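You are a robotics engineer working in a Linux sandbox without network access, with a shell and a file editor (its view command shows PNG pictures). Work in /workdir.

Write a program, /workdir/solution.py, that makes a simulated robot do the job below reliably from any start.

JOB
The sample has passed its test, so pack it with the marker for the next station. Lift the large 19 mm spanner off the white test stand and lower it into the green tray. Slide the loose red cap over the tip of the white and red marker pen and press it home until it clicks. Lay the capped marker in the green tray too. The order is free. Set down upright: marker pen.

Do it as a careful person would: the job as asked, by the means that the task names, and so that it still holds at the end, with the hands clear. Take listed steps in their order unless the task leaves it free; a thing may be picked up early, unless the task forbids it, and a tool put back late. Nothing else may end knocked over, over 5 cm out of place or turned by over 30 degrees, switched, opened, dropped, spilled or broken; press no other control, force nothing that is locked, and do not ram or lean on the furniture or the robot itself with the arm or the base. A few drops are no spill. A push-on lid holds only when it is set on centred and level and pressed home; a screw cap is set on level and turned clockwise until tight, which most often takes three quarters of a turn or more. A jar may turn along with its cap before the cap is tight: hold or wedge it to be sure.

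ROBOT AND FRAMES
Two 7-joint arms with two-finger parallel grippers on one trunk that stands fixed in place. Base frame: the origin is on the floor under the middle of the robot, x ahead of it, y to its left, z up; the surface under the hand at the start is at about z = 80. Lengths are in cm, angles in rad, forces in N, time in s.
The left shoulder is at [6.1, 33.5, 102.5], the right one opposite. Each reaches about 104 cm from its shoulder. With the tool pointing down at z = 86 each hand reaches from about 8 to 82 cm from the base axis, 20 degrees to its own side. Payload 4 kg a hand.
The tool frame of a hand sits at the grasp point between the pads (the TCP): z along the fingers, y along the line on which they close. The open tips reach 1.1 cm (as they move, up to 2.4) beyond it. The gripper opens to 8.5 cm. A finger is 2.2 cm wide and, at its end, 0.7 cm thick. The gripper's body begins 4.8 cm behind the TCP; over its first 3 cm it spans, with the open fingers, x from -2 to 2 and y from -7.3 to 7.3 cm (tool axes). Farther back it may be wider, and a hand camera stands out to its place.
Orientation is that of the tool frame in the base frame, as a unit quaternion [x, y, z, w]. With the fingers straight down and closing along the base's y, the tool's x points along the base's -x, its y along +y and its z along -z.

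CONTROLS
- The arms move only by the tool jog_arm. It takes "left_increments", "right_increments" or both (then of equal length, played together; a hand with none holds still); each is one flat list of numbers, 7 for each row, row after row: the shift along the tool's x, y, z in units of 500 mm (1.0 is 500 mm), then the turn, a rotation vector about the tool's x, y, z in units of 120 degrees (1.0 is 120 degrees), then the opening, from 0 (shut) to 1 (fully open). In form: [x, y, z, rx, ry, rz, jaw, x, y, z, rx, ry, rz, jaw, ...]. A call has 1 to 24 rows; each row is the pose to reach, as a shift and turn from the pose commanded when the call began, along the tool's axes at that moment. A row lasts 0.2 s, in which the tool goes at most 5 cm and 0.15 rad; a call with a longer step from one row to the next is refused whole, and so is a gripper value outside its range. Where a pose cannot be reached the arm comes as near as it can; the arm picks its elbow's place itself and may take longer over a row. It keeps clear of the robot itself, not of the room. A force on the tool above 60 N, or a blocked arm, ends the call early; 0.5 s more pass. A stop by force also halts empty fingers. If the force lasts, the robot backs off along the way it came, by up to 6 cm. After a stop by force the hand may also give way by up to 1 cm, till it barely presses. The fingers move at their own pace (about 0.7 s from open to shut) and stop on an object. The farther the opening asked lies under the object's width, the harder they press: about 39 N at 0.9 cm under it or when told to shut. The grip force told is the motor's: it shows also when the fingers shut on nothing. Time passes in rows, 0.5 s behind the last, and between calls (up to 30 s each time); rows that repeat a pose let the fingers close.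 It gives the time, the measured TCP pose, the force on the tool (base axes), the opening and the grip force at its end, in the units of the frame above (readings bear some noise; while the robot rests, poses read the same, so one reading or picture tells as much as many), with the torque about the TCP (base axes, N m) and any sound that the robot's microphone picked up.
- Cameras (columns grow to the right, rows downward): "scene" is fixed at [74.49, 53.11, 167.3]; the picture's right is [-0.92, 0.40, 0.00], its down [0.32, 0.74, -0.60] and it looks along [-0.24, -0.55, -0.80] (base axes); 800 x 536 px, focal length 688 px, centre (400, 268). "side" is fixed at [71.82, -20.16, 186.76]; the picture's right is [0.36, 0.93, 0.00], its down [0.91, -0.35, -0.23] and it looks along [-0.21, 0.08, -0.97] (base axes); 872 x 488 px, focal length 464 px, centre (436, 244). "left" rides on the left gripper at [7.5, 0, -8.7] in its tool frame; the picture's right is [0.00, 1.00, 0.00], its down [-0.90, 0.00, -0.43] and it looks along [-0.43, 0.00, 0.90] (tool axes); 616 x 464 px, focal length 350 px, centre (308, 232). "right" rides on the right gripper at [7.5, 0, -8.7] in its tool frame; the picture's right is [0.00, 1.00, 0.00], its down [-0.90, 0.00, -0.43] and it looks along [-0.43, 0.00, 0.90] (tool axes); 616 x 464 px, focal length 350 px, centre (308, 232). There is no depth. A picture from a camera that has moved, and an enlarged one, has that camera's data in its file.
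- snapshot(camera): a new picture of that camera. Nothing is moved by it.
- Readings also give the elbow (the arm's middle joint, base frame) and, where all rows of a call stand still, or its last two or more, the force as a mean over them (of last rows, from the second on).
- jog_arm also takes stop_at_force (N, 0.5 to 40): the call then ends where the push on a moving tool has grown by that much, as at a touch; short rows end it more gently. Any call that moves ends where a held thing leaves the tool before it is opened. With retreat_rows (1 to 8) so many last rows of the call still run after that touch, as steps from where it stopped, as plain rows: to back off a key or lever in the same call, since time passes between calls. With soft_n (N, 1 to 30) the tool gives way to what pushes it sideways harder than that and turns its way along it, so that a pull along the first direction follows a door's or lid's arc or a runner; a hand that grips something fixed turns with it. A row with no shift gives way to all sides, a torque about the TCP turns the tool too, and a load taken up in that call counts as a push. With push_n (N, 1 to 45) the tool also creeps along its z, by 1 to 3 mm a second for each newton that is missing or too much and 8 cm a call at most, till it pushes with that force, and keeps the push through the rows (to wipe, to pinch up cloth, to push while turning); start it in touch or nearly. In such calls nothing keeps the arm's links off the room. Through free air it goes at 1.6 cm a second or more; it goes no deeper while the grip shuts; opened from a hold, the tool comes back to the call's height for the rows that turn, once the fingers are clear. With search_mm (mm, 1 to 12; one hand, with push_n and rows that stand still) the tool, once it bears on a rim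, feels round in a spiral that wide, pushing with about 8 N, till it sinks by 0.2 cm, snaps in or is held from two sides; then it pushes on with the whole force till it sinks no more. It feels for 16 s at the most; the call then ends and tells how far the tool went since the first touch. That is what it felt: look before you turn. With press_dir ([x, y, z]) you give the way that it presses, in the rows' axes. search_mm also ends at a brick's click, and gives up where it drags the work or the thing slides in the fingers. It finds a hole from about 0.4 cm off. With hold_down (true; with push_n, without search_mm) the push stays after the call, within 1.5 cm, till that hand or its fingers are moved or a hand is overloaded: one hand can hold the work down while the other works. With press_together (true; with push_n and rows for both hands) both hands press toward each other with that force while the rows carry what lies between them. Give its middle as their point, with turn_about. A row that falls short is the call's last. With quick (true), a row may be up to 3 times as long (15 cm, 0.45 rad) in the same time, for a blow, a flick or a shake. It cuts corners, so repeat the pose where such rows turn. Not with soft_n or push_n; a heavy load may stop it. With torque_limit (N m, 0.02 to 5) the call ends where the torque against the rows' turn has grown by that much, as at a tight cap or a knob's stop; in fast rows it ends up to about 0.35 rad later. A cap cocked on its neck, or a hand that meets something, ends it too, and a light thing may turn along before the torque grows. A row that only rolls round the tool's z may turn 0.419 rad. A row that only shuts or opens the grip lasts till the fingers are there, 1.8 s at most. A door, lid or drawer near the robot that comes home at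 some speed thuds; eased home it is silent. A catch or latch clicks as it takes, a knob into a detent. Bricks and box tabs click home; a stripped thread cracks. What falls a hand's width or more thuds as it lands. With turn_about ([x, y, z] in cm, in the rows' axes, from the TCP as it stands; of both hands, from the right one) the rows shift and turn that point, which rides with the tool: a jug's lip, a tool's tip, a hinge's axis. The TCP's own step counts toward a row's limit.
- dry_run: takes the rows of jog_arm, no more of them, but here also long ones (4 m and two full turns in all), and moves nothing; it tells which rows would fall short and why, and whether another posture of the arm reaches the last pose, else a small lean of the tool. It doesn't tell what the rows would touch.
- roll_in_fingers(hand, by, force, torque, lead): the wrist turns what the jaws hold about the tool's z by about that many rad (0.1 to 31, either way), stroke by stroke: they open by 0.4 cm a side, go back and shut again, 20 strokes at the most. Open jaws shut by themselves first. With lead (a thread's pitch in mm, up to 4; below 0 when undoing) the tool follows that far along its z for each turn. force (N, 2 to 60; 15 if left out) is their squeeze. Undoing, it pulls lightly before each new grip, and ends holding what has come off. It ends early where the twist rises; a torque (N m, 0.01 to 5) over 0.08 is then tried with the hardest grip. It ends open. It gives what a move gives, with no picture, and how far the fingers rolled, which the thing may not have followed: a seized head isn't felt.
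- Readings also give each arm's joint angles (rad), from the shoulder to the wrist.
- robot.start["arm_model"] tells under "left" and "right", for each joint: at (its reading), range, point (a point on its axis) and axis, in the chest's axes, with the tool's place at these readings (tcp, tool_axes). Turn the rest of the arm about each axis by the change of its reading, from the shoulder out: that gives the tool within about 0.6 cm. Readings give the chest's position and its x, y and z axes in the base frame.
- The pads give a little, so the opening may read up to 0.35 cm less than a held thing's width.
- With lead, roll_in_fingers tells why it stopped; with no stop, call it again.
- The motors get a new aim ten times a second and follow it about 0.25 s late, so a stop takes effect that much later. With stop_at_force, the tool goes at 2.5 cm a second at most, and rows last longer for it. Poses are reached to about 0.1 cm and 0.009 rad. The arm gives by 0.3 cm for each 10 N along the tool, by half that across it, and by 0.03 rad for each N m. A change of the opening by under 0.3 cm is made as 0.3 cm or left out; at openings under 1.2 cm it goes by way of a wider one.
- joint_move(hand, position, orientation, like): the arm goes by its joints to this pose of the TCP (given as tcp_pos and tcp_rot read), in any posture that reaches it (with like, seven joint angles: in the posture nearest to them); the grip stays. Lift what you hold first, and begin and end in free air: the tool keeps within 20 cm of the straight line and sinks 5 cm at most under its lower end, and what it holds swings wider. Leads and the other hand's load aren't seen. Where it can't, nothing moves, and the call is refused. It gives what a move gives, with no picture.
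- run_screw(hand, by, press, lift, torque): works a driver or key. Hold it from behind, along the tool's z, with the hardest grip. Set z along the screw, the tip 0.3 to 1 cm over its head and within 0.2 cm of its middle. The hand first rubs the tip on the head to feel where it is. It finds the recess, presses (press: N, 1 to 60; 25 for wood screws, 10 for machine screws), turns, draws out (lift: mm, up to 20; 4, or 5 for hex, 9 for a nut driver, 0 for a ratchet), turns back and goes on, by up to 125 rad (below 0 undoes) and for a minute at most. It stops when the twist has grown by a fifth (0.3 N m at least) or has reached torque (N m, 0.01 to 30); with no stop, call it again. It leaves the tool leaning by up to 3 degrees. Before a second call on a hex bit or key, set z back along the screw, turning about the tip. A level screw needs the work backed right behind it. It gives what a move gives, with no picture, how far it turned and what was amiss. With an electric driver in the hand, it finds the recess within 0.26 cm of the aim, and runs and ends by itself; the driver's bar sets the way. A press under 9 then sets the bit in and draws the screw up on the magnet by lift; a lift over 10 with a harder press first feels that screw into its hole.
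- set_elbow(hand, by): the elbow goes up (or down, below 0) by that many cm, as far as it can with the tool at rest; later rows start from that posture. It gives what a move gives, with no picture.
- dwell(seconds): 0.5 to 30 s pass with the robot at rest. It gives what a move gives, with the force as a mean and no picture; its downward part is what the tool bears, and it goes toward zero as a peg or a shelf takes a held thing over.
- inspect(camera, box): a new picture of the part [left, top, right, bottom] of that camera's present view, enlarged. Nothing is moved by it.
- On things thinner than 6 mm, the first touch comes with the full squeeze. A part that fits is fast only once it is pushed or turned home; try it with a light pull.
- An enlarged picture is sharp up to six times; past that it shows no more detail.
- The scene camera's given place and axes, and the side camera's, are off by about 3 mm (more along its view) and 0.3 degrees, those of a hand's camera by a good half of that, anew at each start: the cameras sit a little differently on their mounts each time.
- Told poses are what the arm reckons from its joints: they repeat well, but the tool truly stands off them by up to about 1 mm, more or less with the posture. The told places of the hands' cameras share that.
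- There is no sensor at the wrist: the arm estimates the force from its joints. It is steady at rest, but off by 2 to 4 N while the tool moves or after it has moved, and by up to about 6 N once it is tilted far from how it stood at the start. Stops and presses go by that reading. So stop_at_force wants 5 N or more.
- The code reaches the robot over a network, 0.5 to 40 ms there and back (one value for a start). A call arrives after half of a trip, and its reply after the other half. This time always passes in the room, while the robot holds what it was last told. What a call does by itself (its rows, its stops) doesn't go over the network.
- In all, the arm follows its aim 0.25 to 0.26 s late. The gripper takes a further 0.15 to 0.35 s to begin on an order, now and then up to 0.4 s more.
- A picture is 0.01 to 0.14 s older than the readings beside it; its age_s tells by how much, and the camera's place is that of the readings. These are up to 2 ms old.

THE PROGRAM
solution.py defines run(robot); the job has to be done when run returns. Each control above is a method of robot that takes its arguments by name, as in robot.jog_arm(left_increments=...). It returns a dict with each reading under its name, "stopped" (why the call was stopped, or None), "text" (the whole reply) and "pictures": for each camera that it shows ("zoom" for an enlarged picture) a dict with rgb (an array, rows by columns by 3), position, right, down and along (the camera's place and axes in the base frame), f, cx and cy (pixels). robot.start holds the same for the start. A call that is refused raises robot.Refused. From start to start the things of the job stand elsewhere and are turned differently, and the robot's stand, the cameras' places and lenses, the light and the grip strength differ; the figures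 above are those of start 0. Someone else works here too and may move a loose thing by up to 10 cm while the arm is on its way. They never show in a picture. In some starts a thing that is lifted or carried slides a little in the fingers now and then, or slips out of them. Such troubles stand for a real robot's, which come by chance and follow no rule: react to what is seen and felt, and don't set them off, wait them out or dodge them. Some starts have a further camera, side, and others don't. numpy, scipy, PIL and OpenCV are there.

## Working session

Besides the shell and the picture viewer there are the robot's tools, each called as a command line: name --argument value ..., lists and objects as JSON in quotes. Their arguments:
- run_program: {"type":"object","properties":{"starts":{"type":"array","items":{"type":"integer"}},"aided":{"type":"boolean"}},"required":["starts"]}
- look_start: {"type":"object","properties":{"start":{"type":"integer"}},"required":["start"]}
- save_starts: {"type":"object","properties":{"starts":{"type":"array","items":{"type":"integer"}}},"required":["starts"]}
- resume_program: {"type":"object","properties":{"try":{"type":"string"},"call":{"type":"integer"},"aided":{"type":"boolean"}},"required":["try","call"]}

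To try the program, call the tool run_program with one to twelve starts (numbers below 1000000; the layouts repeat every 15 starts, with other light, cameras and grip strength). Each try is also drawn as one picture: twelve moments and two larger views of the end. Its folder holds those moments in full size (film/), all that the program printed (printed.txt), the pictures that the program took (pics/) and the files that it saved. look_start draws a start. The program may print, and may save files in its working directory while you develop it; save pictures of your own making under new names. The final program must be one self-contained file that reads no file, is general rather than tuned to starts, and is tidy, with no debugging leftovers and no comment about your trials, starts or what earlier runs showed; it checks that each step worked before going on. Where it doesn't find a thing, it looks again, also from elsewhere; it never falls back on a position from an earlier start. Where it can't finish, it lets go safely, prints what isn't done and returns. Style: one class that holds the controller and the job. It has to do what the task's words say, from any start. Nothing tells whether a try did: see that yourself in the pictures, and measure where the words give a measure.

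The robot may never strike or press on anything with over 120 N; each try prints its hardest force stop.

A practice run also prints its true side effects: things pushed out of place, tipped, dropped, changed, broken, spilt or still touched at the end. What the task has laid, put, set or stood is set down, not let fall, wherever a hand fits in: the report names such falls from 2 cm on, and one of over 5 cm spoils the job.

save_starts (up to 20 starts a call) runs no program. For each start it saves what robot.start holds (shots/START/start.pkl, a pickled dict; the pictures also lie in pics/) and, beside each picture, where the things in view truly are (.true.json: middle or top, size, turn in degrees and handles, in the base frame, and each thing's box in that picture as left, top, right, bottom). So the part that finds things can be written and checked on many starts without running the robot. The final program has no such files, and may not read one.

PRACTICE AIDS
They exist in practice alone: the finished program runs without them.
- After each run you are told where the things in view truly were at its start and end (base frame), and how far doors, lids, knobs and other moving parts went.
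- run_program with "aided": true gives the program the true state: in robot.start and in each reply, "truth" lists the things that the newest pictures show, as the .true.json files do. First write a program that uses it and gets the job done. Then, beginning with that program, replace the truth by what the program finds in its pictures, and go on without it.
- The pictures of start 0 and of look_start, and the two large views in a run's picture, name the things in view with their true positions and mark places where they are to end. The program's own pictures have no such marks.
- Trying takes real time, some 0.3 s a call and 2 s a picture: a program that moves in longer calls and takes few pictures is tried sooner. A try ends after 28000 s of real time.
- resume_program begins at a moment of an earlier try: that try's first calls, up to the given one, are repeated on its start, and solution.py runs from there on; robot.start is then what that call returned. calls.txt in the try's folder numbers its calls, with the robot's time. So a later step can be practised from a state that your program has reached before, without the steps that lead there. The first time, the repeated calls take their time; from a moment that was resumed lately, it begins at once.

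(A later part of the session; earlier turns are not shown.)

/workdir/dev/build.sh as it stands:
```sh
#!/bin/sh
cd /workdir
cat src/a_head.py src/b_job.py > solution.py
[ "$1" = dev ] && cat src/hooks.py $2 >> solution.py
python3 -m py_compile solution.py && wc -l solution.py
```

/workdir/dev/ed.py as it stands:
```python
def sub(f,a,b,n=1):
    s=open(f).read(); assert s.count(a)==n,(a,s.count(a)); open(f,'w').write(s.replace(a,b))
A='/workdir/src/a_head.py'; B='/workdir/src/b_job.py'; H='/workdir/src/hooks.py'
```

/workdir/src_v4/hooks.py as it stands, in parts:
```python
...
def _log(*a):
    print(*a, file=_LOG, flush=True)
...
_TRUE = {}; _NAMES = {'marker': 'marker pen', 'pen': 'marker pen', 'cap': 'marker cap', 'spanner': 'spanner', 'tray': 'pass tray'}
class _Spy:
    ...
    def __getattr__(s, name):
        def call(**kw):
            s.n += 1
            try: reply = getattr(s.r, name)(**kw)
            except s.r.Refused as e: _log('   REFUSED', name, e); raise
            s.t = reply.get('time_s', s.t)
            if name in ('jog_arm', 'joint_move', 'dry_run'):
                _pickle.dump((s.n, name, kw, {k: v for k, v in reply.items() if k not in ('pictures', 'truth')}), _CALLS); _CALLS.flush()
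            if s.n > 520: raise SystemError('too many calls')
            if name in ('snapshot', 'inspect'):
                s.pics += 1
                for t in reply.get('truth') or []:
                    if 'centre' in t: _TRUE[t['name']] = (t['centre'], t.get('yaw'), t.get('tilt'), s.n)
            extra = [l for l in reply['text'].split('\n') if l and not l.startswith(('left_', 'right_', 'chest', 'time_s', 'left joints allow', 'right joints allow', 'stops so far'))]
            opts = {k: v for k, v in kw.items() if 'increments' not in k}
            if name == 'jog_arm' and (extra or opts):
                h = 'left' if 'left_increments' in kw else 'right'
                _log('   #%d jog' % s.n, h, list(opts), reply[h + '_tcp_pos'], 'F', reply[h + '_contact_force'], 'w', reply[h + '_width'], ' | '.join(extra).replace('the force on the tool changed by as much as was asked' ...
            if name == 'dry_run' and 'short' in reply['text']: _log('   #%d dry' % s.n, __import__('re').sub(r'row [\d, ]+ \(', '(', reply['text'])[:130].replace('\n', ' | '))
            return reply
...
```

run_program --starts '[105,106,107,108,109,110,111,112]' --aided false

```text
start 105: the program ran to its end; ended at 195 s after 116 calls; force stops 0; side effects: none; picture: runs/023_start105/film.png
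truly, at the start (base frame, cm): spanner middle [78.2, -27.9, 85.6], turned -82.0 degrees; pass tray top [56.3, 21.8, 80.4], turned 8.0 degrees; marker pen middle [61.9, -6.9, 80.9], turned -90.0 degrees; pass tray middle [56.3, 21.8, 83.0], turned 8.0 degrees; anvil middle [57.8, -80.0, 112.9], slid to -0.0 (shut -3.0, open 3.5); stop key middle [73.7, 5.0, 87.9], slid to -0.0 (shut 0.0, open 0.2); list key middle [73.5, 1.3, 87.9], slid to -0.0 (shut 0.0, open 0.2); save key middle [73.4, 5.0, 85.7], slid to -0.0 (shut 0.0, open 0.2); handwheel middle [57.4, -80.0, 100.9], turned to -0.0 degrees (shut -1350.0, open 1560.0); start key middle [73.3, 3.1, 85.7], slid to -0.0 (shut 0.0, open 0.2); mode key middle [73.3, 1.3, 85.7], slid to -0.0 (shut 0.0, open 0.2); diamond indenter middle [57.8, -80.0, 125.6], slid to -0.0 (shut 0.0, open 0.5); end point knob middle [72.5, -1.8, 86.3], turned to 0.0 degrees (shut -60.0, open 60.0); left tilt foot middle [73.4, 15.5, 81.9], turned to -0.0 degrees (shut 0.0, open 95.0); marker cap middle [55.9, -17.0, 82.2], turned -90.0 degrees; balance knob middle [72.4, -8.3, 86.5], turned to 0.0 degrees (shut -120.0, open 120.0)
truly, at the end (base frame, cm): spanner middle [56.3, 22.3, 80.9], turned -24.0 degrees; pass tray top [56.3, 21.8, 80.4], turned 8.0 degrees; marker pen middle [65.4, 29.5, 86.3], turned 73.0 degrees; marker cap middle [65.3, 29.5, 91.4], turned -82.0 degrees; bottle cap middle [64.7, -38.0, 88.8], turned -98.0 degrees; bottle cap middle [65.2, -33.0, 88.8], turned -123.0 degrees; chrome electrolyte bottle middle [64.7, -38.0, 84.7], turned -98.0 degrees; nickel electrolyte bottle middle [65.2, -33.0, 84.7], turned -123.0 degrees; water beaker middle [64.0, -43.3, 83.1], turned -138.0 degrees; test cell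 middle [81.3, -30.4, 97.1], slid to -0.2 (shut -0.2, open 0.4); waste beaker middle [63.5, -49.6, 83.1], turned -140.0 degrees; pass tray middle [56.3, 21.8, 83.0], turned 8.0 degrees; test head middle [87.0, -28.6, 101.9], slid to 9.0 (shut 0.0, open 10.0); rubber pad middle [77.5, -28.8, 84.5], turned -90.0 degrees; left tilt foot middle [73.4, 15.5, 81.9], turned to -0.0 degrees (shut 0.0, open 95.0); test stand middle [84.2, -24.7, 94.4], turned -90.0 degrees
truly, parts that move: anvil slides from -30 (shut) to 35 (open) mm: -0 at the start, -0 to -0 on the way, -0 at the end; stop key slides from 0 (shut) to 2 (open) mm: -0 at the start, -0 to -0 on the way, -0 at the end; list key slides from 0 (shut) to 2 (open) mm: -0 at the start, -0 to -0 on the way, -0 at the end; save key slides from 0 (shut) to 2 (open) mm: -0 at the start, -0 to -0 on the way, -0 at the end; handwheel turns from -1350 (shut) to 1560 (open) degrees: -0 at the start, -0 to -0 on the way, -0 at the end; start key slides from 0 (shut) to 2 (open) mm: -0 at the start, -0 to -0 on the way, -0 at the end; mode key slides from 0 (shut) to 2 (open) mm: -0 at the start, -0 to -0 on the way, -0 at the end; diamond indenter slides from 0 (shut) to 5 (open) mm: -0 at the start, -0 to -0 on the way, -0 at the end
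Done.

start 106: the program ran to its end; ended at 292 s after 192 calls; force stops 0; side effects: none; picture: runs/023_start106/film.png
truly, at the start (base frame, cm): spanner middle [83.2, -17.9, 85.6], turned -82.0 degrees; pass tray top [69.2, 46.3, 80.4], turned -10.0 degrees; marker pen middle [66.9, 3.1, 80.9], turned -90.0 degrees; marker cap middle [60.9, -7.0, 82.2], turned -90.0 degrees; bottle cap middle [70.2, -23.0, 88.8], turned -123.0 degrees; bottle cap middle [69.7, -28.0, 88.8], turned -98.0 degrees; stop key middle [78.7, 15.0, 87.9], slid to -0.0 (shut 0.0, open 0.2); nickel electrolyte bottle middle [70.2, -23.0, 84.7], turned -123.0 degrees; save key middle [78.4, 15.0, 85.7], slid to -0.0 (shut 0.0, open 0.2); list key middle [78.5, 11.3, 87.9], slid to -0.0 (shut 0.0, open 0.2); start key middle [78.3, 13.1, 85.7], slid to -0.0 (shut 0.0, open 0.2); chrome electrolyte bottle middle [69.7, -28.0, 84.7], turned -98.0 degrees; mode key middle [78.3, 11.3, 85.7], slid to -0.0 (shut 0.0, open 0.2); left tilt foot middle [78.4, 25.5, 81.9], turned to -0.0 degrees (shut 0.0, open 95.0); end point knob middle [77.5, 8.1, 86.3], turned to 0.0 degrees (shut -60.0, open 60.0); pass tray middle [69.2, 46.3, 83.0], turned -10.0 degrees
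truly, at the end (base frame, cm): spanner middle [68.7, 46.4, 80.9], turned 22.0 degrees; pass tray top [69.3, 46.3, 80.4], turned -10.0 degrees; marker pen middle [60.7, 54.1, 86.3], turned -70.0 degrees; marker cap middle [60.8, 54.2, 91.4], turned 147.0 degrees; bottle cap middle [69.7, -28.0, 88.8], turned -98.0 degrees; waste beaker middle [68.5, -39.6, 83.1], turned -140.0 degrees; bottle cap middle [70.2, -23.0, 88.8], turned -123.0 degrees; water beaker middle [69.0, -33.4, 83.1], turned -138.0 degrees; chrome electrolyte bottle middle [69.7, -28.0, 84.7], turned -98.0 degrees; pass tray middle [69.3, 46.3, 83.0], turned -10.0 degrees; anvil middle [62.8, -70.0, 112.9], slid to -0.0 (shut -3.0, open 3.5); handwheel middle [62.4, -70.0, 100.9], turned to -0.0 degrees (shut -1350.0, open 1560.0); nickel electrolyte bottle middle [70.2, -23.0, 84.7], turned -123.0 degrees; test cell middle [86.3, -20.4, 97.1], slid to -0.2 (shut -0.2, open 0.4); left tilt foot middle [78.4, 25.5, 81.9], turned to -0.0 degrees (shut 0.0, open 95.0); rubber pad middle [82.6, -18.8, 84.5], turned -90.0 degrees
truly, parts that move: stop key slides from 0 (shut) to 2 (open) mm: -0 at the start, -0 to -0 on the way, -0 at the end; save key slides from 0 (shut) to 2 (open) mm: -0 at the start, -0 to -0 on the way, -0 at the end; list key slides from 0 (shut) to 2 (open) mm: -0 at the start, -0 to -0 on the way, -0 at the end; start key slides from 0 (shut) to 2 (open) mm: -0 at the start, -0 to -0 on the way, -0 at the end; mode key slides from 0 (shut) to 2 (open) mm: -0 at the start, -0 to -0 on the way, -0 at the end; left tilt foot turns from 0 (shut) to 95 (open) degrees: -0 at the start, -0 to -0 on the way, -0 at the end; end point knob turns from -60 (shut) to 60 (open) degrees: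 0 at the start, 0 to 0 on the way, 0 at the end; reset button slides from 0 (shut) to 2 (open) mm: -0 at the start, -0 to -0 on the way, -0 at the end
Setback: the marker slipped out of the right hand.
Setback: the spanner slipped out of the right hand.
Done.

start 107: the program ran to its end; ended at 199 s after 127 calls; force stops 0; side effects: none; picture: runs/023_start107/film.png
truly, at the start (base frame, cm): spanner middle [78.2, -27.9, 85.6], turned -82.0 degrees; pass tray top [55.9, 22.0, 80.4], turned -10.0 degrees; marker pen middle [61.9, -6.9, 80.9], turned -90.0 degrees; pass tray middle [55.9, 22.0, 83.0], turned -10.0 degrees; stop key middle [73.7, 5.0, 87.9], slid to -0.0 (shut 0.0, open 0.2); list key middle [73.5, 1.3, 87.9], slid to -0.0 (shut 0.0, open 0.2); marker cap middle [55.9, -17.0, 82.2], turned -90.0 degrees; save key middle [73.4, 5.0, 85.7], slid to -0.0 (shut 0.0, open 0.2); start key middle [73.3, 3.1, 85.7], slid to -0.0 (shut 0.0, open 0.2); mode key middle [73.3, 1.3, 85.7], slid to -0.0 (shut 0.0, open 0.2); end point knob middle [72.5, -1.9, 86.3], turned to 0.0 degrees (shut -60.0, open 60.0); bottle cap middle [65.2, -33.0, 88.8], turned -123.0 degrees; reset button middle [72.4, -5.7, 86.0], slid to -0.0 (shut 0.0, open 0.2); left tilt foot middle [73.4, 15.5, 81.9], turned to -0.0 degrees (shut 0.0, open 95.0); bottle cap middle [64.7, -38.0, 88.8], turned -98.0 degrees; balance knob middle [72.4, -8.3, 86.5], turned to 0.0 degrees (shut -120.0, open 120.0)
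truly, at the end (base frame, cm): spanner middle [56.1, 22.4, 80.9], turned -43.0 degrees; pass tray top [55.9, 22.0, 80.4], turned -10.0 degrees; marker pen middle [66.8, 26.4, 86.3], turned 82.0 degrees; bottle cap middle [64.7, -38.0, 88.8], turned -98.0 degrees; bottle cap middle [65.2, -33.0, 88.8], turned -123.0 degrees; marker cap middle [66.7, 26.4, 91.4], turned -69.0 degrees; chrome electrolyte bottle middle [64.7, -38.0, 84.7], turned -98.0 degrees; nickel electrolyte bottle middle [65.2, -33.0, 84.7], turned -123.0 degrees; water beaker middle [64.0, -43.4, 83.1], turned -138.0 degrees; test cell middle [81.3, -30.4, 97.1], slid to -0.2 (shut -0.2, open 0.4); waste beaker middle [63.5, -49.6, 83.1], turned -140.0 degrees; test head middle [87.0, -28.7, 101.9], slid to 9.0 (shut 0.0, open 10.0); pass tray middle [55.9, 22.0, 83.0], turned -10.0 degrees; rubber pad middle [77.5, -28.8, 84.5], turned -90.0 degrees; pipette plunger middle [76.0, 55.8, 81.5], slid to -0.0 (shut 0.0, open 1.5); left tilt foot middle [73.4, 15.5, 81.9], turned to -0.0 degrees (shut 0.0, open 95.0)
truly, parts that move: stop key slides from 0 (shut) to 2 (open) mm: -0 at the start, -0 to -0 on the way, -0 at the end; list key slides from 0 (shut) to 2 (open) mm: -0 at the start, -0 to -0 on the way, -0 at the end; save key slides from 0 (shut) to 2 (open) mm: -0 at the start, -0 to -0 on the way, -0 at the end; start key slides from 0 (shut) to 2 (open) mm: -0 at the start, -0 to -0 on the way, -0 at the end; mode key slides from 0 (shut) to 2 (open) mm: -0 at the start, -0 to -0 on the way, -0 at the end; end point knob turns from -60 (shut) to 60 (open) degrees: 0 at the start, 0 to 0 on the way, 0 at the end; reset button slides from 0 (shut) to 2 (open) mm: -0 at the start, -0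 to -0 on the way, -0 at the end; left tilt foot turns from 0 (shut) to 95 (open) degrees: -0 at the start, -0 to -0 on the way, -0 at the end
Done.

start 108: the program ran to its end; ended at 299 s after 191 calls; force stops 0; side effects: none; picture: runs/023_start108/film.png
truly, at the start (base frame, cm): spanner middle [78.2, -17.9, 85.6], turned -82.0 degrees; pass tray top [55.9, 38.4, 80.4], turned -71.0 degrees; marker pen middle [61.9, 3.1, 80.9], turned -90.0 degrees; marker cap middle [55.9, -7.0, 82.2], turned -90.0 degrees; bottle cap middle [65.2, -23.0, 88.8], turned -123.0 degrees; bottle cap middle [64.7, -28.0, 88.8], turned -98.0 degrees; nickel electrolyte bottle middle [65.2, -23.0, 84.7], turned -123.0 degrees; chrome electrolyte bottle middle [64.7, -28.0, 84.7], turned -98.0 degrees; water beaker middle [64.0, -33.4, 83.1], turned -138.0 degrees; pass tray middle [55.9, 38.4, 83.0], turned -71.0 degrees; balance knob middle [72.4, 1.7, 86.5], turned to 0.0 degrees (shut -120.0, open 120.0); test cell middle [81.3, -20.4, 97.1], slid to -0.2 (shut -0.2, open 0.4); waste beaker middle [63.5, -39.6, 83.1], turned -140.0 degrees; rubber pad middle [77.5, -18.8, 84.5], turned -90.0 degrees; right tilt foot middle [72.7, 0.7, 81.9], turned to -0.0 degrees (shut 0.0, open 95.0); stop key middle [73.7, 15.0, 87.9], slid to -0.0 (shut 0.0, open 0.2)
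truly, at the end (base frame, cm): spanner middle [55.6, 38.2, 80.9], turned -39.0 degrees; pass tray top [55.9, 38.4, 80.4], turned -71.0 degrees; marker pen middle [58.5, 49.1, 86.3], turned -50.0 degrees; marker cap middle [58.6, 49.2, 91.4], turned 170.0 degrees; bottle cap middle [64.7, -28.0, 88.8], turned -98.0 degrees; bottle cap middle [65.2, -23.0, 88.8], turned -123.0 degrees; waste beaker middle [63.5, -39.6, 83.1], turned -140.0 degrees; pass tray middle [55.9, 38.4, 83.0], turned -71.0 degrees; water beaker middle [64.0, -33.4, 83.1], turned -138.0 degrees; chrome electrolyte bottle middle [64.7, -28.0, 84.7], turned -98.0 degrees; nickel electrolyte bottle middle [65.2, -23.0, 84.7], turned -123.0 degrees; anvil middle [57.8, -70.0, 112.9], slid to -0.0 (shut -3.0, open 3.5); handwheel middle [57.4, -70.0, 100.9], turned to -0.0 degrees (shut -1350.0, open 1560.0); test cell middle [81.3, -20.4, 97.1], slid to -0.2 (shut -0.2, open 0.4); left tilt foot middle [73.4, 25.5, 81.9], turned to -0.0 degrees (shut 0.0, open 95.0); stop key middle [73.7, 15.0, 87.9], slid to -0.0 (shut 0.0, open 0.2)
truly, parts that move: balance knob turns from -120 (shut) to 120 (open) degrees: 0 at the start, 0 to 0 on the way, 0 at the end; test cell slides from -2 (shut) to 4 (open) mm: -2 at the start, -2 to -2 on the way, -2 at the end; right tilt foot turns from 0 (shut) to 95 (open) degrees: -0 at the start, -0 to -0 on the way, -0 at the end; stop key slides from 0 (shut) to 2 (open) mm: -0 at the start, -0 to -0 on the way, -0 at the end; list key slides from 0 (shut) to 2 (open) mm: -0 at the start, -0 to -0 on the way, -0 at the end; end point knob turns from -60 (shut) to 60 (open) degrees: 0 at the start, 0 to 0 on the way, 0 at the end; start key slides from 0 (shut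) to 2 (open) mm: -0 at the start, -0 to -0 on the way, -0 at the end; save key slides from 0 (shut) to 2 (open) mm: -0 at the start, -0 to -0 on the way, -0 at the end
Setback: the spanner slipped out of the left hand.
Setback: the spanner slipped out of the left hand.
Done.

start 109: the program ran to its end; ended at 237 s after 151 calls; force stops 0; side effects: none; picture: runs/023_start109/film.png
truly, at the start (base frame, cm): spanner middle [78.2, -22.9, 85.6], turned -82.0 degrees; pass tray top [53.2, 24.9, 80.4], turned 90.0 degrees; marker pen middle [61.9, -1.9, 80.9], turned -90.0 degrees; pass tray middle [53.2, 24.9, 83.0], turned 90.0 degrees; marker cap middle [55.9, -12.0, 82.2], turned -90.0 degrees; bottle cap middle [65.2, -28.0, 88.8], turned -123.0 degrees; stop key middle [73.7, 10.0, 87.9], slid to -0.0 (shut 0.0, open 0.2); bottle cap middle [64.7, -33.0, 88.8], turned -98.0 degrees; save key middle [73.4, 10.0, 85.7], slid to -0.0 (shut 0.0, open 0.2); left tilt foot middle [73.4, 20.5, 81.9], turned to -0.0 degrees (shut 0.0, open 95.0); list key middle [73.5, 6.3, 87.9], slid to -0.0 (shut 0.0, open 0.2); start key middle [73.3, 8.1, 85.7], slid to -0.0 (shut 0.0, open 0.2); mode key middle [73.3, 6.3, 85.7], slid to -0.0 (shut 0.0, open 0.2); end point knob middle [72.5, 3.2, 86.3], turned to 0.0 degrees (shut -60.0, open 60.0); nickel electrolyte bottle middle [65.2, -28.0, 84.7], turned -123.0 degrees; chrome electrolyte bottle middle [64.7, -33.0, 84.7], turned -98.0 degrees
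truly, at the end (base frame, cm): spanner middle [53.1, 25.0, 80.9], turned -57.0 degrees; pass tray top [53.2, 24.9, 80.4], turned 90.0 degrees; marker pen middle [59.1, 34.7, 86.3], turned -15.0 degrees; marker cap middle [59.0, 34.8, 91.4], turned -149.0 degrees; bottle cap middle [64.7, -33.0, 88.8], turned -98.0 degrees; bottle cap middle [65.2, -28.0, 88.8], turned -123.0 degrees; chrome electrolyte bottle middle [64.7, -33.0, 84.7], turned -98.0 degrees; water beaker middle [64.0, -38.3, 83.1], turned -138.0 degrees; waste beaker middle [63.5, -44.6, 83.1], turned -140.0 degrees; nickel electrolyte bottle middle [65.2, -28.0, 84.7], turned -123.0 degrees; test cell middle [81.3, -25.4, 97.1], slid to -0.2 (shut -0.2, open 0.4); pass tray middle [53.2, 24.9, 83.0], turned 90.0 degrees; test head middle [87.0, -23.6, 101.9], slid to 9.0 (shut 0.0, open 10.0); rubber pad middle [77.6, -23.8, 84.5], turned -90.0 degrees; anvil middle [57.8, -75.0, 112.9], slid to -0.0 (shut -3.0, open 3.5); left tilt foot middle [73.4, 20.5, 81.9], turned to -0.0 degrees (shut 0.0, open 95.0)
truly, parts that move: stop key slides from 0 (shut) to 2 (open) mm: -0 at the start, -0 to -0 on the way, -0 at the end; save key slides from 0 (shut) to 2 (open) mm: -0 at the start, -0 to -0 on the way, -0 at the end; left tilt foot turns from 0 (shut) to 95 (open) degrees: -0 at the start, -0 to -0 on the way, -0 at the end; list key slides from 0 (shut) to 2 (open) mm: -0 at the start, -0 to -0 on the way, -0 at the end; start key slides from 0 (shut) to 2 (open) mm: -0 at the start, -0 to -0 on the way, -0 at the end; mode key slides from 0 (shut) to 2 (open) mm: -0 at the start, -0 to -0 on the way, -0 at the end; end point knob turns from -60 (shut) to 60 (open) degrees: 0 at the start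, 0 to 0 on the way, 0 at the end; balance knob turns from -120 (shut) to 120 (open) degrees: 0 at the start, 0 to 0 on the way, 0 at the end
Done.

start 110: the program ran to its end; ended at 289 s after 187 calls; force stops 0; side effects: none; picture: runs/023_start110/film.png
truly, at the start (base frame, cm): spanner middle [78.2, -22.9, 85.6], turned -82.0 degrees; pass tray top [60.7, 17.7, 80.4], turned 91.0 degrees; marker pen middle [61.9, -1.9, 80.9], turned -90.0 degrees; handwheel middle [57.4, -75.0, 100.9], turned to -0.0 degrees (shut -1350.0, open 1560.0); anvil middle [57.8, -75.0, 112.9], slid to -0.0 (shut -3.0, open 3.5); pass tray middle [60.7, 17.7, 83.0], turned 91.0 degrees; marker cap middle [55.9, -12.0, 82.2], turned -90.0 degrees; waste beaker middle [63.5, -44.6, 83.1], turned -140.0 degrees
truly, at the end (base frame, cm): spanner middle [61.1, 17.7, 80.9], turned -122.0 degrees; pass tray top [60.7, 17.7, 80.4], turned 91.0 degrees; marker pen middle [54.5, 27.0, 86.3], turned -11.0 degrees; marker cap middle [54.4, 27.1, 91.4], turned -164.0 degrees; bottle cap middle [64.7, -33.0, 88.8], turned -98.0 degrees; bottle cap middle [65.2, -28.0, 88.8], turned -123.0 degrees; chrome electrolyte bottle middle [64.7, -33.0, 84.7], turned -98.0 degrees; water beaker middle [64.0, -38.4, 83.1], turned -138.0 degrees; waste beaker middle [63.5, -44.6, 83.1], turned -140.0 degrees; nickel electrolyte bottle middle [65.2, -28.0, 84.7], turned -123.0 degrees; test cell middle [81.3, -25.4, 97.1], slid to -0.2 (shut -0.2, open 0.4); test head middle [87.0, -23.7, 101.9], slid to 9.0 (shut 0.0, open 10.0); pass tray middle [60.7, 17.7, 83.0], turned 91.0 degrees; rubber pad middle [77.5, -23.8, 84.5], turned -90.0 degrees; anvil middle [57.8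, -75.0, 112.9], slid to -0.0 (shut -3.0, open 3.5); left tilt foot middle [73.4, 20.5, 81.9], turned to -0.0 degrees (shut 0.0, open 95.0)
truly, parts that move: handwheel turns from -1350 (shut) to 1560 (open) degrees: -0 at the start, -0 to -0 on the way, -0 at the end; anvil slides from -30 (shut) to 35 (open) mm: -0 at the start, -0 to -0 on the way, -0 at the end; stop key slides from 0 (shut) to 2 (open) mm: -0 at the start, -0 to -0 on the way, -0 at the end; list key slides from 0 (shut) to 2 (open) mm: -0 at the start, -0 to -0 on the way, -0 at the end; save key slides from 0 (shut) to 2 (open) mm: -0 at the start, -0 to -0 on the way, -0 at the end; start key slides from 0 (shut) to 2 (open) mm: -0 at the start, -0 to -0 on the way, -0 at the end; end point knob turns from -60 (shut) to 60 (open) degrees: 0 at the start, 0 to 0 on the way, 0 at the end; mode key slides from 0 (shut) to 2 (open) mm: -0 at the start, -0 to -0 on the way, -0 at the end
Setback: the spanner slipped out of the left hand.
Done.

start 111: the program ran to its end; ended at 321 s after 203 calls; force stops 0; side effects: none; picture: runs/023_start111/film.png
truly, at the start (base frame, cm): spanner middle [83.2, -27.9, 85.6], turned -82.0 degrees; pass tray top [61.3, 13.9, 80.4], turned 68.0 degrees; marker pen middle [66.9, -6.9, 80.9], turned -90.0 degrees; pass tray middle [61.3, 13.9, 83.0], turned 68.0 degrees; marker cap middle [60.9, -17.0, 82.2], turned -90.0 degrees; bottle cap middle [70.2, -33.0, 88.8], turned -123.0 degrees; bottle cap middle [69.7, -38.0, 88.8], turned -98.0 degrees; nickel electrolyte bottle middle [70.2, -33.0, 84.7], turned -123.0 degrees; chrome electrolyte bottle middle [69.7, -38.0, 84.7], turned -98.0 degrees; stop key middle [78.7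, 5.0, 87.9], slid to -0.0 (shut 0.0, open 0.2); left tilt foot middle [78.4, 15.5, 81.9], turned to -0.0 degrees (shut 0.0, open 95.0); save key middle [78.4, 5.0, 85.7], slid to -0.0 (shut 0.0, open 0.2); list key middle [78.5, 1.3, 87.9], slid to -0.0 (shut 0.0, open 0.2); start key middle [78.3, 3.1, 85.7], slid to -0.0 (shut 0.0, open 0.2); water beaker middle [69.0, -43.4, 83.1], turned -138.0 degrees; mode key middle [78.3, 1.3, 85.7], slid to -0.0 (shut 0.0, open 0.2)
truly, at the end (base frame, cm): spanner middle [61.5, 14.1, 80.9], turned -144.0 degrees; pass tray top [61.3, 13.9, 80.4], turned 68.0 degrees; marker pen middle [59.3, 25.1, 86.3], turned 9.0 degrees; marker cap middle [59.2, 25.2, 91.4], turned -142.0 degrees; bottle cap middle [69.7, -38.0, 88.8], turned -98.0 degrees; bottle cap middle [69.9, -33.1, 88.8], turned -123.0 degrees; chrome electrolyte bottle middle [69.7, -38.0, 84.7], turned -98.0 degrees; nickel electrolyte bottle middle [69.9, -33.1, 84.7], turned -123.0 degrees; water beaker middle [69.0, -43.4, 83.1], turned -138.0 degrees; waste beaker middle [68.5, -49.6, 83.1], turned -140.0 degrees; test cell middle [86.3, -30.4, 97.1], slid to -0.2 (shut -0.2, open 0.4); rubber pad middle [82.7, -29.0, 84.5], turned -90.0 degrees; test head middle [92.0, -28.7, 101.9], slid to 9.0 (shut 0.0, open 10.0); pass tray middle [61.3, 13.9, 83.0], turned 68.0 degrees; pipette plunger middle [81.0, 55.8, 81.5], slid to -0.0 (shut 0.0, open 1.5); anvil middle [62.8, -80.0, 112.9], slid to -0.0 (shut -3.0, open 3.5)
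truly, parts that move: stop key slides from 0 (shut) to 2 (open) mm: -0 at the start, -0 to -0 on the way, -0 at the end; left tilt foot turns from 0 (shut) to 95 (open) degrees: -0 at the start, -0 to -0 on the way, -0 at the end; save key slides from 0 (shut) to 2 (open) mm: -0 at the start, -0 to -0 on the way, -0 at the end; list key slides from 0 (shut) to 2 (open) mm: -0 at the start, -0 to -0 on the way, -0 at the end; start key slides from 0 (shut) to 2 (open) mm: -0 at the start, -0 to -0 on the way, -0 at the end; mode key slides from 0 (shut) to 2 (open) mm: -0 at the start, -0 to -0 on the way, -0 at the end; end point knob turns from -60 (shut) to 60 (open) degrees: 0 at the start, 0 to 0 on the way, 0 at the end; balance knob turns from -120 (shut) to 120 (open) degrees: 0 at the start, 0 to 0 on the way, 0 at the end
Setback: the spanner slipped out of the right hand.
Setback: the spanner slipped out of the left hand.
Done.

start 112: the program ran to its end; ended at 316 s after 197 calls; force stops 0; side effects: none; picture: runs/023_start112/film.png
truly, at the start (base frame, cm): spanner middle [73.2, -22.9, 85.6], turned -82.0 degrees; pass tray top [62.6, 37.1, 80.4], turned -17.0 degrees; marker pen middle [56.9, -1.9, 80.9], turned -90.0 degrees; anvil middle [52.8, -75.0, 112.9], slid to -0.0 (shut -3.0, open 3.5); handwheel middle [52.4, -75.0, 100.9], turned to -0.0 degrees (shut -1350.0, open 1560.0); stop key middle [68.7, 10.0, 87.9], slid to -0.0 (shut 0.0, open 0.2); list key middle [68.5, 6.3, 87.9], slid to -0.0 (shut 0.0, open 0.2); save key middle [68.4, 10.0, 85.7], slid to -0.0 (shut 0.0, open 0.2); start key middle [68.3, 8.1, 85.7], slid to -0.0 (shut 0.0, open 0.2); mode key middle [68.3, 6.3, 85.7], slid to -0.0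 (shut 0.0, open 0.2); end point knob middle [67.5, 3.1, 86.3], turned to 0.0 degrees (shut -60.0, open 60.0); left tilt foot middle [68.4, 20.5, 81.9], turned to -0.0 degrees (shut 0.0, open 95.0); balance knob middle [67.4, -3.3, 86.5], turned to 0.0 degrees (shut -120.0, open 120.0); marker cap middle [50.9, -12.0, 82.2], turned -90.0 degrees; pass tray middle [62.6, 37.1, 83.0], turned -17.0 degrees; right tilt foot middle [67.7, -4.3, 81.9], turned to -0.0 degrees (shut 0.0, open 95.0)
truly, at the end (base frame, cm): spanner middle [62.8, 37.1, 80.9], turned -50.0 degrees; pass tray top [62.6, 37.1, 80.4], turned -17.0 degrees; marker pen middle [74.0, 40.1, 86.3], turned 4.0 degrees; bottle cap middle [59.7, -33.0, 88.8], turned -98.0 degrees; bottle cap middle [60.2, -28.0, 88.8], turned -123.0 degrees; marker cap middle [74.1, 40.1, 91.4], turned 62.0 degrees; chrome electrolyte bottle middle [59.7, -33.0, 84.7], turned -98.0 degrees; water beaker middle [59.0, -38.4, 83.1], turned -138.0 degrees; test cell middle [76.3, -25.4, 97.1], slid to -0.2 (shut -0.2, open 0.4); waste beaker middle [58.5, -44.6, 83.1], turned -140.0 degrees; nickel electrolyte bottle middle [60.2, -28.0, 84.7], turned -123.0 degrees; pass tray middle [62.6, 37.1, 83.0], turned -17.0 degrees; test head middle [82.0, -23.7, 101.9], slid to 9.0 (shut 0.0, open 10.0); rubber pad middle [72.5, -23.8, 84.5], turned -90.0 degrees; left tilt foot middle [68.4, 20.5, 81.9], turned to -0.0 degrees (shut 0.0, open 95.0); anvil middle [52.8, -75.0, 112.9], slid to -0.0 (shut -3.0, open 3.5)
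truly, parts that move: anvil slides from -30 (shut) to 35 (open) mm: -0 at the start, -0 to -0 on the way, -0 at the end; handwheel turns from -1350 (shut) to 1560 (open) degrees: -0 at the start, -0 to -0 on the way, -0 at the end; stop key slides from 0 (shut) to 2 (open) mm: -0 at the start, -0 to -0 on the way, -0 at the end; list key slides from 0 (shut) to 2 (open) mm: -0 at the start, -0 to -0 on the way, -0 at the end; save key slides from 0 (shut) to 2 (open) mm: -0 at the start, -0 to -0 on the way, -0 at the end; start key slides from 0 (shut) to 2 (open) mm: -0 at the start, -0 to -0 on the way, -0 at the end; mode key slides from 0 (shut) to 2 (open) mm: -0 at the start, -0 to -0 on the way, -0 at the end; end point knob turns from -60 (shut) to 60 (open) degrees: 0 at the start, 0 to 0 on the way, 0 at the end
Setback: the cap slipped out of the left hand.
Setback: the spanner slipped out of the left hand.
Done.
```

View /workdir/runs/023_start111/film.png

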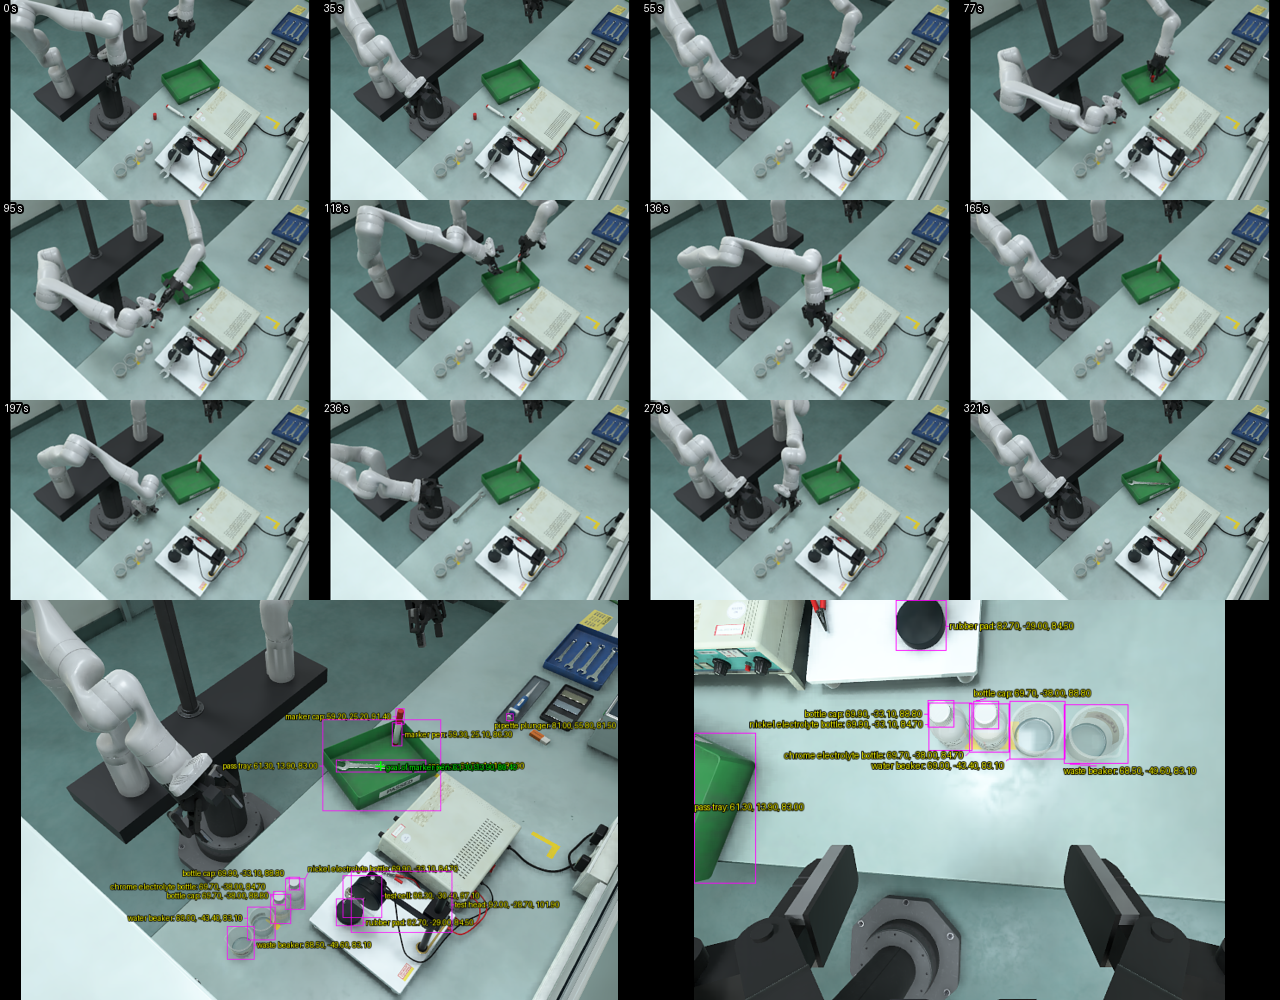

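```bash
cd /workdir; cut -c1-170 runs/023_start111/calls.txt | sed -n 85,135p; ls runs/023_start111/pics | grep png | tr '\n' ' '
```

```text
85 142.1 s jog_arm
86 142.8 s jog_arm
87 144.1 s jog_arm
88 145.6 s jog_arm
89 148.7 s dry_run
90 150.3 s jog_arm
91 150.5 s dry_run
92 154.8 s jog_arm
93 154.8 s snapshot
94 155.0 s dry_run
95 156.9 s jog_arm
96 156.9 s snapshot
97 157.0 s dry_run
98 159.4 s jog_arm
99 159.4 s snapshot
100 162.8 s dry_run
101 164.8 s jog_arm
102 165.4 s dry_run
103 170.6 s jog_arm
104 170.6 s snapshot
105 172.7 s jog_arm
106 172.7 s snapshot
107 173.7 s jog_arm
108 176.0 s jog_arm
109 176.7 s jog_arm
110 178.0 s jog_arm
111 179.5 s jog_arm
112 181.3 s dry_run
113 186.3 s jog_arm
114 191.2 s jog_arm
115 191.2 s snapshot
116 192.1 s dry_run
117 193.2 s jog_arm
118 194.3 s jog_arm
119 197.3 s jog_arm
120 198.6 s jog_arm
121 199.3 s jog_arm
122 200.4 s jog_arm
123 201.9 s jog_arm
124 202.0 s dry_run
125 206.1 s jog_arm
126 206.4 s dry_run
127 211.5 s jog_arm
128 211.5 s snapshot
129 213.6 s jog_arm
130 213.6 s snapshot
131 214.5 s jog_arm
132 216.8 s jog_arm
133 217.5 s jog_arm
134 218.6 s jog_arm
135 220.1 s jog_arm
000_left.png 000_right.png 000_scene.png 000_side.png 005_left.png 008_left.png 013_right.png 016_right.png 017_scene.png 018_side.png 022_left.png 024_left.png 037_right.png 040_right.png 050_right.png 055_right.png 056_left.png 058_right.png 059_left.png 067_left.png 076_left.png 077_right.png 087_left.png 088_right.png 097_right.png 099_right.png 111_right.png 114_right.png 117_right.png 123_right.png 125_right.png 136_right.png 151_left.png 153_left.png 166_right.png 169_right.png 173_right.png 178_left.png 181_left.png 187_right.png 190_right.png 194_right.png 199_left.png 201_left.png 214_left.png 215_right.png 224_left.png 225_right.png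 231_zoom.png 
```

```bash
cd /workdir/dev; python3 - <<E
from ed import *
sub(H, """                    if 'centre' in t: _TRUE""", """                    if 'centre' in t and t['name'] in _TRUE and ('bottle' in t['name'] and 'cap' not in t['name'] or 'beaker' in t['name'] or 'pad' in t['name']) and norm(np.subtract(t['centre'], _TRUE[t['name']][0])) > 0.12: _log('   !! MOVED', t['name'], _TRUE[t['name']], t['centre'], s.n)
                    if 'centre' in t: _TRUE""")
E
cd ..; dev/build.sh dev
```

```text
1495 solution.py
```

run_program --starts '[111]' --aided true

```text
start 111: the program ran to its end; ended at 257 s after 159 calls; force stops 0; side effects: none; picture: runs/024_start111/film.png
truly, at the start (base frame, cm): spanner middle [83.2, -27.9, 85.6], turned -82.0 degrees; pass tray top [61.3, 13.9, 80.4], turned 68.0 degrees; marker pen middle [66.9, -6.9, 80.9], turned -90.0 degrees; pass tray middle [61.3, 13.9, 83.0], turned 68.0 degrees; marker cap middle [60.9, -17.0, 82.2], turned -90.0 degrees; bottle cap middle [70.2, -33.0, 88.8], turned -123.0 degrees; bottle cap middle [69.7, -38.0, 88.8], turned -98.0 degrees; nickel electrolyte bottle middle [70.2, -33.0, 84.7], turned -123.0 degrees; chrome electrolyte bottle middle [69.7, -38.0, 84.7], turned -98.0 degrees; stop key middle [78.7, 5.0, 87.9], slid to -0.0 (shut 0.0, open 0.2); left tilt foot middle [78.4, 15.5, 81.9], turned to -0.0 degrees (shut 0.0, open 95.0); save key middle [78.4, 5.0, 85.7], slid to -0.0 (shut 0.0, open 0.2); list key middle [78.5, 1.3, 87.9], slid to -0.0 (shut 0.0, open 0.2); start key middle [78.3, 3.1, 85.7], slid to -0.0 (shut 0.0, open 0.2); water beaker middle [69.0, -43.4, 83.1], turned -138.0 degrees; mode key middle [78.3, 1.3, 85.7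], slid to -0.0 (shut 0.0, open 0.2)
truly, at the end (base frame, cm): spanner middle [61.5, 14.2, 80.9], turned -144.0 degrees; pass tray top [61.3, 13.9, 80.4], turned 68.0 degrees; marker pen middle [59.3, 25.2, 86.3], turned 14.0 degrees; marker cap middle [59.2, 25.3, 91.4], turned -142.0 degrees; bottle cap middle [69.7, -38.0, 88.8], turned -98.0 degrees; bottle cap middle [70.2, -33.0, 88.8], turned -123.0 degrees; chrome electrolyte bottle middle [69.7, -38.0, 84.7], turned -98.0 degrees; water beaker middle [69.0, -43.4, 83.1], turned -138.0 degrees; nickel electrolyte bottle middle [70.2, -33.0, 84.7], turned -123.0 degrees; waste beaker middle [68.5, -49.6, 83.1], turned -140.0 degrees; test cell middle [86.3, -30.4, 97.1], slid to -0.2 (shut -0.2, open 0.4); rubber pad middle [82.5, -28.8, 84.5], turned -90.0 degrees; test head middle [92.0, -28.7, 101.9], slid to 9.0 (shut 0.0, open 10.0); pass tray middle [61.3, 13.9, 83.0], turned 68.0 degrees; pipette plunger middle [81.0, 55.8, 81.5], slid to -0.0 (shut 0.0, open 1.5); anvil middle [62.8, -80.0, 112.9], slid to -0.0 (shut -3.0, open 3.5)
truly, parts that move: stop key slides from 0 (shut) to 2 (open) mm: -0 at the start, -0 to -0 on the way, -0 at the end; left tilt foot turns from 0 (shut) to 95 (open) degrees: -0 at the start, -0 to -0 on the way, -0 at the end; save key slides from 0 (shut) to 2 (open) mm: -0 at the start, -0 to -0 on the way, -0 at the end; list key slides from 0 (shut) to 2 (open) mm: -0 at the start, -0 to -0 on the way, -0 at the end; start key slides from 0 (shut) to 2 (open) mm: -0 at the start, -0 to -0 on the way, -0 at the end; mode key slides from 0 (shut) to 2 (open) mm: -0 at the start, -0 to -0 on the way, -0 at the end; end point knob turns from -60 (shut) to 60 (open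) degrees: 0 at the start, 0 to 0 on the way, 0 at the end; balance knob turns from -120 (shut) to 120 (open) degrees: 0 at the start, 0 to 0 on the way, 0 at the end
Done.
calls 159 pictures 36 time 257.1
```

```bash
cd /workdir; grep -v ' dry \|stop_at_force\|sight_joint' runs/024_start111/log.txt | cut -c1-200 | head -48
```

```text
#14 19s search tray (61.41 14.08 80.00 h68.2 e0.0) [0.4, 0.4, 0.4, 0.4] n6 true ([61.3, 13.9, 83.0], 68.0, 0, 14) cpu 1.9
#14 19s search cap (60.99 -17.04 82.20 h0.0 e90.0) [0.57, 0.17, 0.17, 0.17] n6 true ([60.9, -17.0, 82.2], -90.0, 0, 14) cpu 0.8
#14 19s search marker (66.97 -6.89 80.90 h-0.2 e0.0) [0.23, 0.16, 0.16, 0.2] n6 true ([66.9, -6.9, 80.9], -90.0, 90, 14) cpu 2.6
#14 19s search spanner (83.33 -27.92 85.65 h-82.2 e0.0) [0.32, 0.15, 0.1, 0.12] n6 true ([83.2, -27.9, 85.6], -82.0, 0, 14) cpu 8.8
#16 19s survey pad [ 83.4391451 -28.7155461  85.15     ] cpu 15.4
#19 38s search cap (60.81 -16.87 82.20 h0.0 e90.0) [0.53] n1 true ([60.9, -17.0, 82.2], -90.0, 0, 19) cpu 0.1
#21 40s search cap (60.82 -16.74 82.20 h0.0 e90.0) [0.55] n1 true ([60.9, -17.0, 82.2], -90.0, 0, 21) cpu 0.1
#21 40s close_in left cap tool (60.82 -16.36 84.13 h90.0 e-20.0) z [ 0.   -0.34 -0.94] in thing [1.93 0.38 0.  ] crowd 0.00 cpu 0.3
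#25 46s seize left cap (60.82 -16.74 82.20 h0.0 e90.0) z [ 0.   -0.34 -0.94] F [-1.6, -0.3, 0.0] w 2.05 cpu 0.0
#26 47s pick left cap True grip (0.28 0.00 2.00 h-180.0 e-70.0) w 2.05 cpu 0.5
#32 57s search marker (66.90 -7.00 80.90 h-0.1 e0.0) [0.39] n1 true ([66.9, -6.9, 80.9], -90.0, 90, 32) cpu 0.2
#34 59s search marker (66.90 -7.09 80.90 h-0.0 e0.0) [0.32] n1 true ([66.9, -6.9, 80.9], -90.0, 90, 34) cpu 0.1
#34 59s close_in right marker tool (68.06 -7.35 82.80 h-1.4 e9.9) z [ 0.17  0.14 -0.98] in thing [ 1.16 -0.27  1.9 ] crowd 0.24 cpu 0.4
#38 65s seize right marker (66.90 -7.09 80.90 h-0.0 e0.0) z [ 0.17  0.13 -0.98] F [0.3, 1.2, 1.3] w 1.8 cpu 0.0
#39 66s pick right marker True grip (-1.47 0.00 1.75 h0.0 e9.9) w 1.8 cpu 1.0
#39 66s meeting (62.64 -16.37 87.28 h105.0 e35.0) right z [-0.18  0.68 -0.71] left z [-0.13 -0.83 -0.54] cpu 1.9
#42 73s look_in_hand right True grip (-1.72 0.00 1.85 h0.0 e12.1) at (62.59 -16.51 86.87 h104.7 e33.0) [0.37, 0.35, 0.35] true ([62.6, -16.5, 87.1], 0.0, 55, 42) cpu 0.3
   #53 jog left ['push_n', 'press_dir'] [62.04, -12.15, 90.21] F [-5.3, 11.5, 10.4] w 2.05 heard: snap
#56 91s look_in_hand left True grip (1.51 0.00 6.93 h-180.0 e-73.7) at (62.97 -18.35 85.44 h105.1 e36.1) [0.36, 0.36, 0.36] true ([63.0, -18.3, 85.7], 0.0, 54, 56) cpu 0.4
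#58 96s cap_marker  cpu 4.4
#65 106s look_in_hand left True grip (1.65 0.00 6.84 h180.0 e-73.8) at (59.39 25.42 94.90 h78.6 e89.7) [0.37, 0.37, 0.37] true ([59.4, 25.3, 95.0], 14.0, 1, 65) cpu 0.5
#65 106s search tray (61.33 13.85 80.00 h68.2 e0.0) [0.29] n2 true ([61.3, 13.9, 83.0], 68.0, 0, 65) cpu 0.2
#74 120s search pen (59.22 25.28 86.30 h-141.8 e90.0) [0.35] n2 true ([59.2, 25.2, 86.3], 14.0, 0, 74) cpu 0.2
#74 120s put left tray=True True spanner(83.33 -27.92 85.65 h-82.2 e0.0) tray(61.41 14.08 80.00 h68.2 e0.0) pen(59.22 25.28 86.30 h-141.8 e90.0) cpu 1.4
#76 124s pick left spanner False  cpu 0.3
#81 133s search spanner (83.27 -28.07 85.65 h-82.5 e0.0) [0.3] n1 true ([83.2, -27.9, 85.6], -82.0, 0, 81) cpu 0.1
#83 135s search spanner (83.31 -28.08 85.65 h-82.6 e0.0) [0.31] n1 true ([83.2, -27.9, 85.6], -82.0, 0, 83) cpu 0.1
#83 135s close_in right spanner tool (82.41 -23.93 86.90 h94.7 e-9.6) z [ 0.29 -0.14 -0.95] in thing [-4.23 -0.36  1.25] crowd 0.22 cpu 0.3
#87 140s seize right spanner (83.31 -28.08 85.65 h-82.6 e0.0) z [ 0.29 -0.14 -0.95] F [0.2, 0.7, 1.3] w 1.65 cpu 0.0
#88 142s pick right spanner True grip (-3.97 0.00 2.03 h180.0 e10.1) w 1.65 cpu 0.8
#88 142s put right tray=True False tray(61.41 14.08 80.00 h68.2 e0.0) pen(59.22 25.28 86.30 h-141.8 e90.0) cpu 0.1
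#92 150s look_in_hand right True grip (-3.96 0.00 1.89 h-180.0 e9.9) at (55.90 -14.99 84.12 h-89.8 e0.0) [0.36, 0.36, 0.36] true ([56.0, -14.8, 83.9], -90.0, 0, 92) cpu 0.3
#96 162s look_in_hand right True grip (-3.82 0.00 1.63 h-180.0 e9.5) at (54.04 -13.14 84.15 h89.8 e0.4) [0.39, 0.39, 0.39] true ([53.9, -13.2, 83.7], 90.0, 4, 96) cpu 0.2
#104 173s put right tray=False True tray(61.41 14.08 80.00 h68.2 e0.0) pen(59.22 25.28 86.30 h-141.8 e90.0) spanner(54.00 -13.00 80.50 h90.0 e0.0) cpu 6.7
#109 182s search spanner (53.83 -12.77 80.50 h91.5 e0.0) [0.3] n1 true ([53.6, -13.0, 80.5], 91.0, 0, 109) cpu 0.1
#111 184s search spanner NOT SEEN [0.02] n1 true ([57.7, -18.0, 80.5], 92.0, 0, 111) cpu 0.1
#111 184s close_in left spanner None cpu 0.4
#123 200s search spanner (57.80 -17.99 80.50 h91.4 e0.0) [0.35, 0.15, 0.03, 0.1, 0.18, 0.07, 0.09] n3 true ([57.7, -18.0, 80.5], 92.0, 0, 123) cpu 3.0
#128 211s search spanner (57.93 -17.86 80.50 h91.8 e0.0) [0.34] n1 true ([57.7, -18.0, 80.5], 92.0, 0, 128) cpu 0.1
#130 213s search spanner (57.92 -17.82 80.50 h91.6 e0.0) [0.31] n1 true ([57.7, -18.0, 80.5], 92.0, 0, 130) cpu 0.1
#130 213s close_in left spanner tool (57.89 -16.95 82.60 h-88.4 e10.0) z [ 0.   -0.17 -0.98] in thing [0.87 0.   2.1 ] crowd 0.00 cpu 0.3
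#134 218s seize left spanner (57.92 -17.82 80.50 h91.6 e0.0) z [ 0.01 -0.18 -0.98] F [-1.6, -0.9, 0.0] w 1.56 cpu 0.0
#135 220s pick left spanner True grip (0.43 0.00 2.26 h180.0 e-10.3) w 1.56 cpu 5.5
#142 233s look_in_hand left True grip (0.68 0.00 2.43 h180.0 e-10.2) at (61.75 14.40 89.31 h-143.7 e0.0) [0.25, 0.25, 0.25] true ([61.7, 14.4, 89.1], -144.0, 0, 142) cpu 0.4
#142 233s search tray (61.50 14.01 80.00 h67.9 e0.0) [0.24] n2 true ([61.3, 13.9, 83.0], 68.0, 0, 142) cpu 0.3
#152 247s search spanner (61.45 14.49 80.90 h-144.1 e0.0) [0.34] n2 true ([61.5, 14.2, 80.9], -144.0, 0, 152) cpu 0.2
#152 247s put left tray=True True pen(59.22 25.28 86.30 h-141.8 e90.0) tray(61.41 14.08 80.00 h68.2 e0.0) spanner(61.45 14.49 80.90 h-144.1 e0.0) cpu 3.1
#157 254s search tray (61.46 14.20 80.00 h68.1 e0.0) [0.29] n1 true ([61.3, 13.9, 83.0], 68.0, 0, 157) cpu 0.1
```

```bash
cd /workdir; python3 - <<E
from PIL import Image, ImageDraw
ns=['097','099','111','114','117','123','125','136']
W,H=462,348
m=Image.new('RGB',(W*4,H*2))
for i,n in enumerate(ns):
    im=Image.open(f'runs/023_start111/pics/{n}_right.png').convert('RGB').resize((W,H)); ImageDraw.Draw(im).text((5,5),n,fill=(255,0,0)); m.paste(im,((i%4)*W,(i//4)*H))
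m.save('dev/m.png')
E
cat runs/023_start111/pics/111_right.json | head -c 600
```

```text
{"position": [78.02, -17.8, 119.43], "right": [0.0604, -0.9864, 0.1526], "down": [-0.9941, -0.0733, -0.0798], "along": [0.0899, -0.1468, -0.9851], "f": 350.1, "cx": 308.0, "cy": 232.0, "age_s": 0.021}
```

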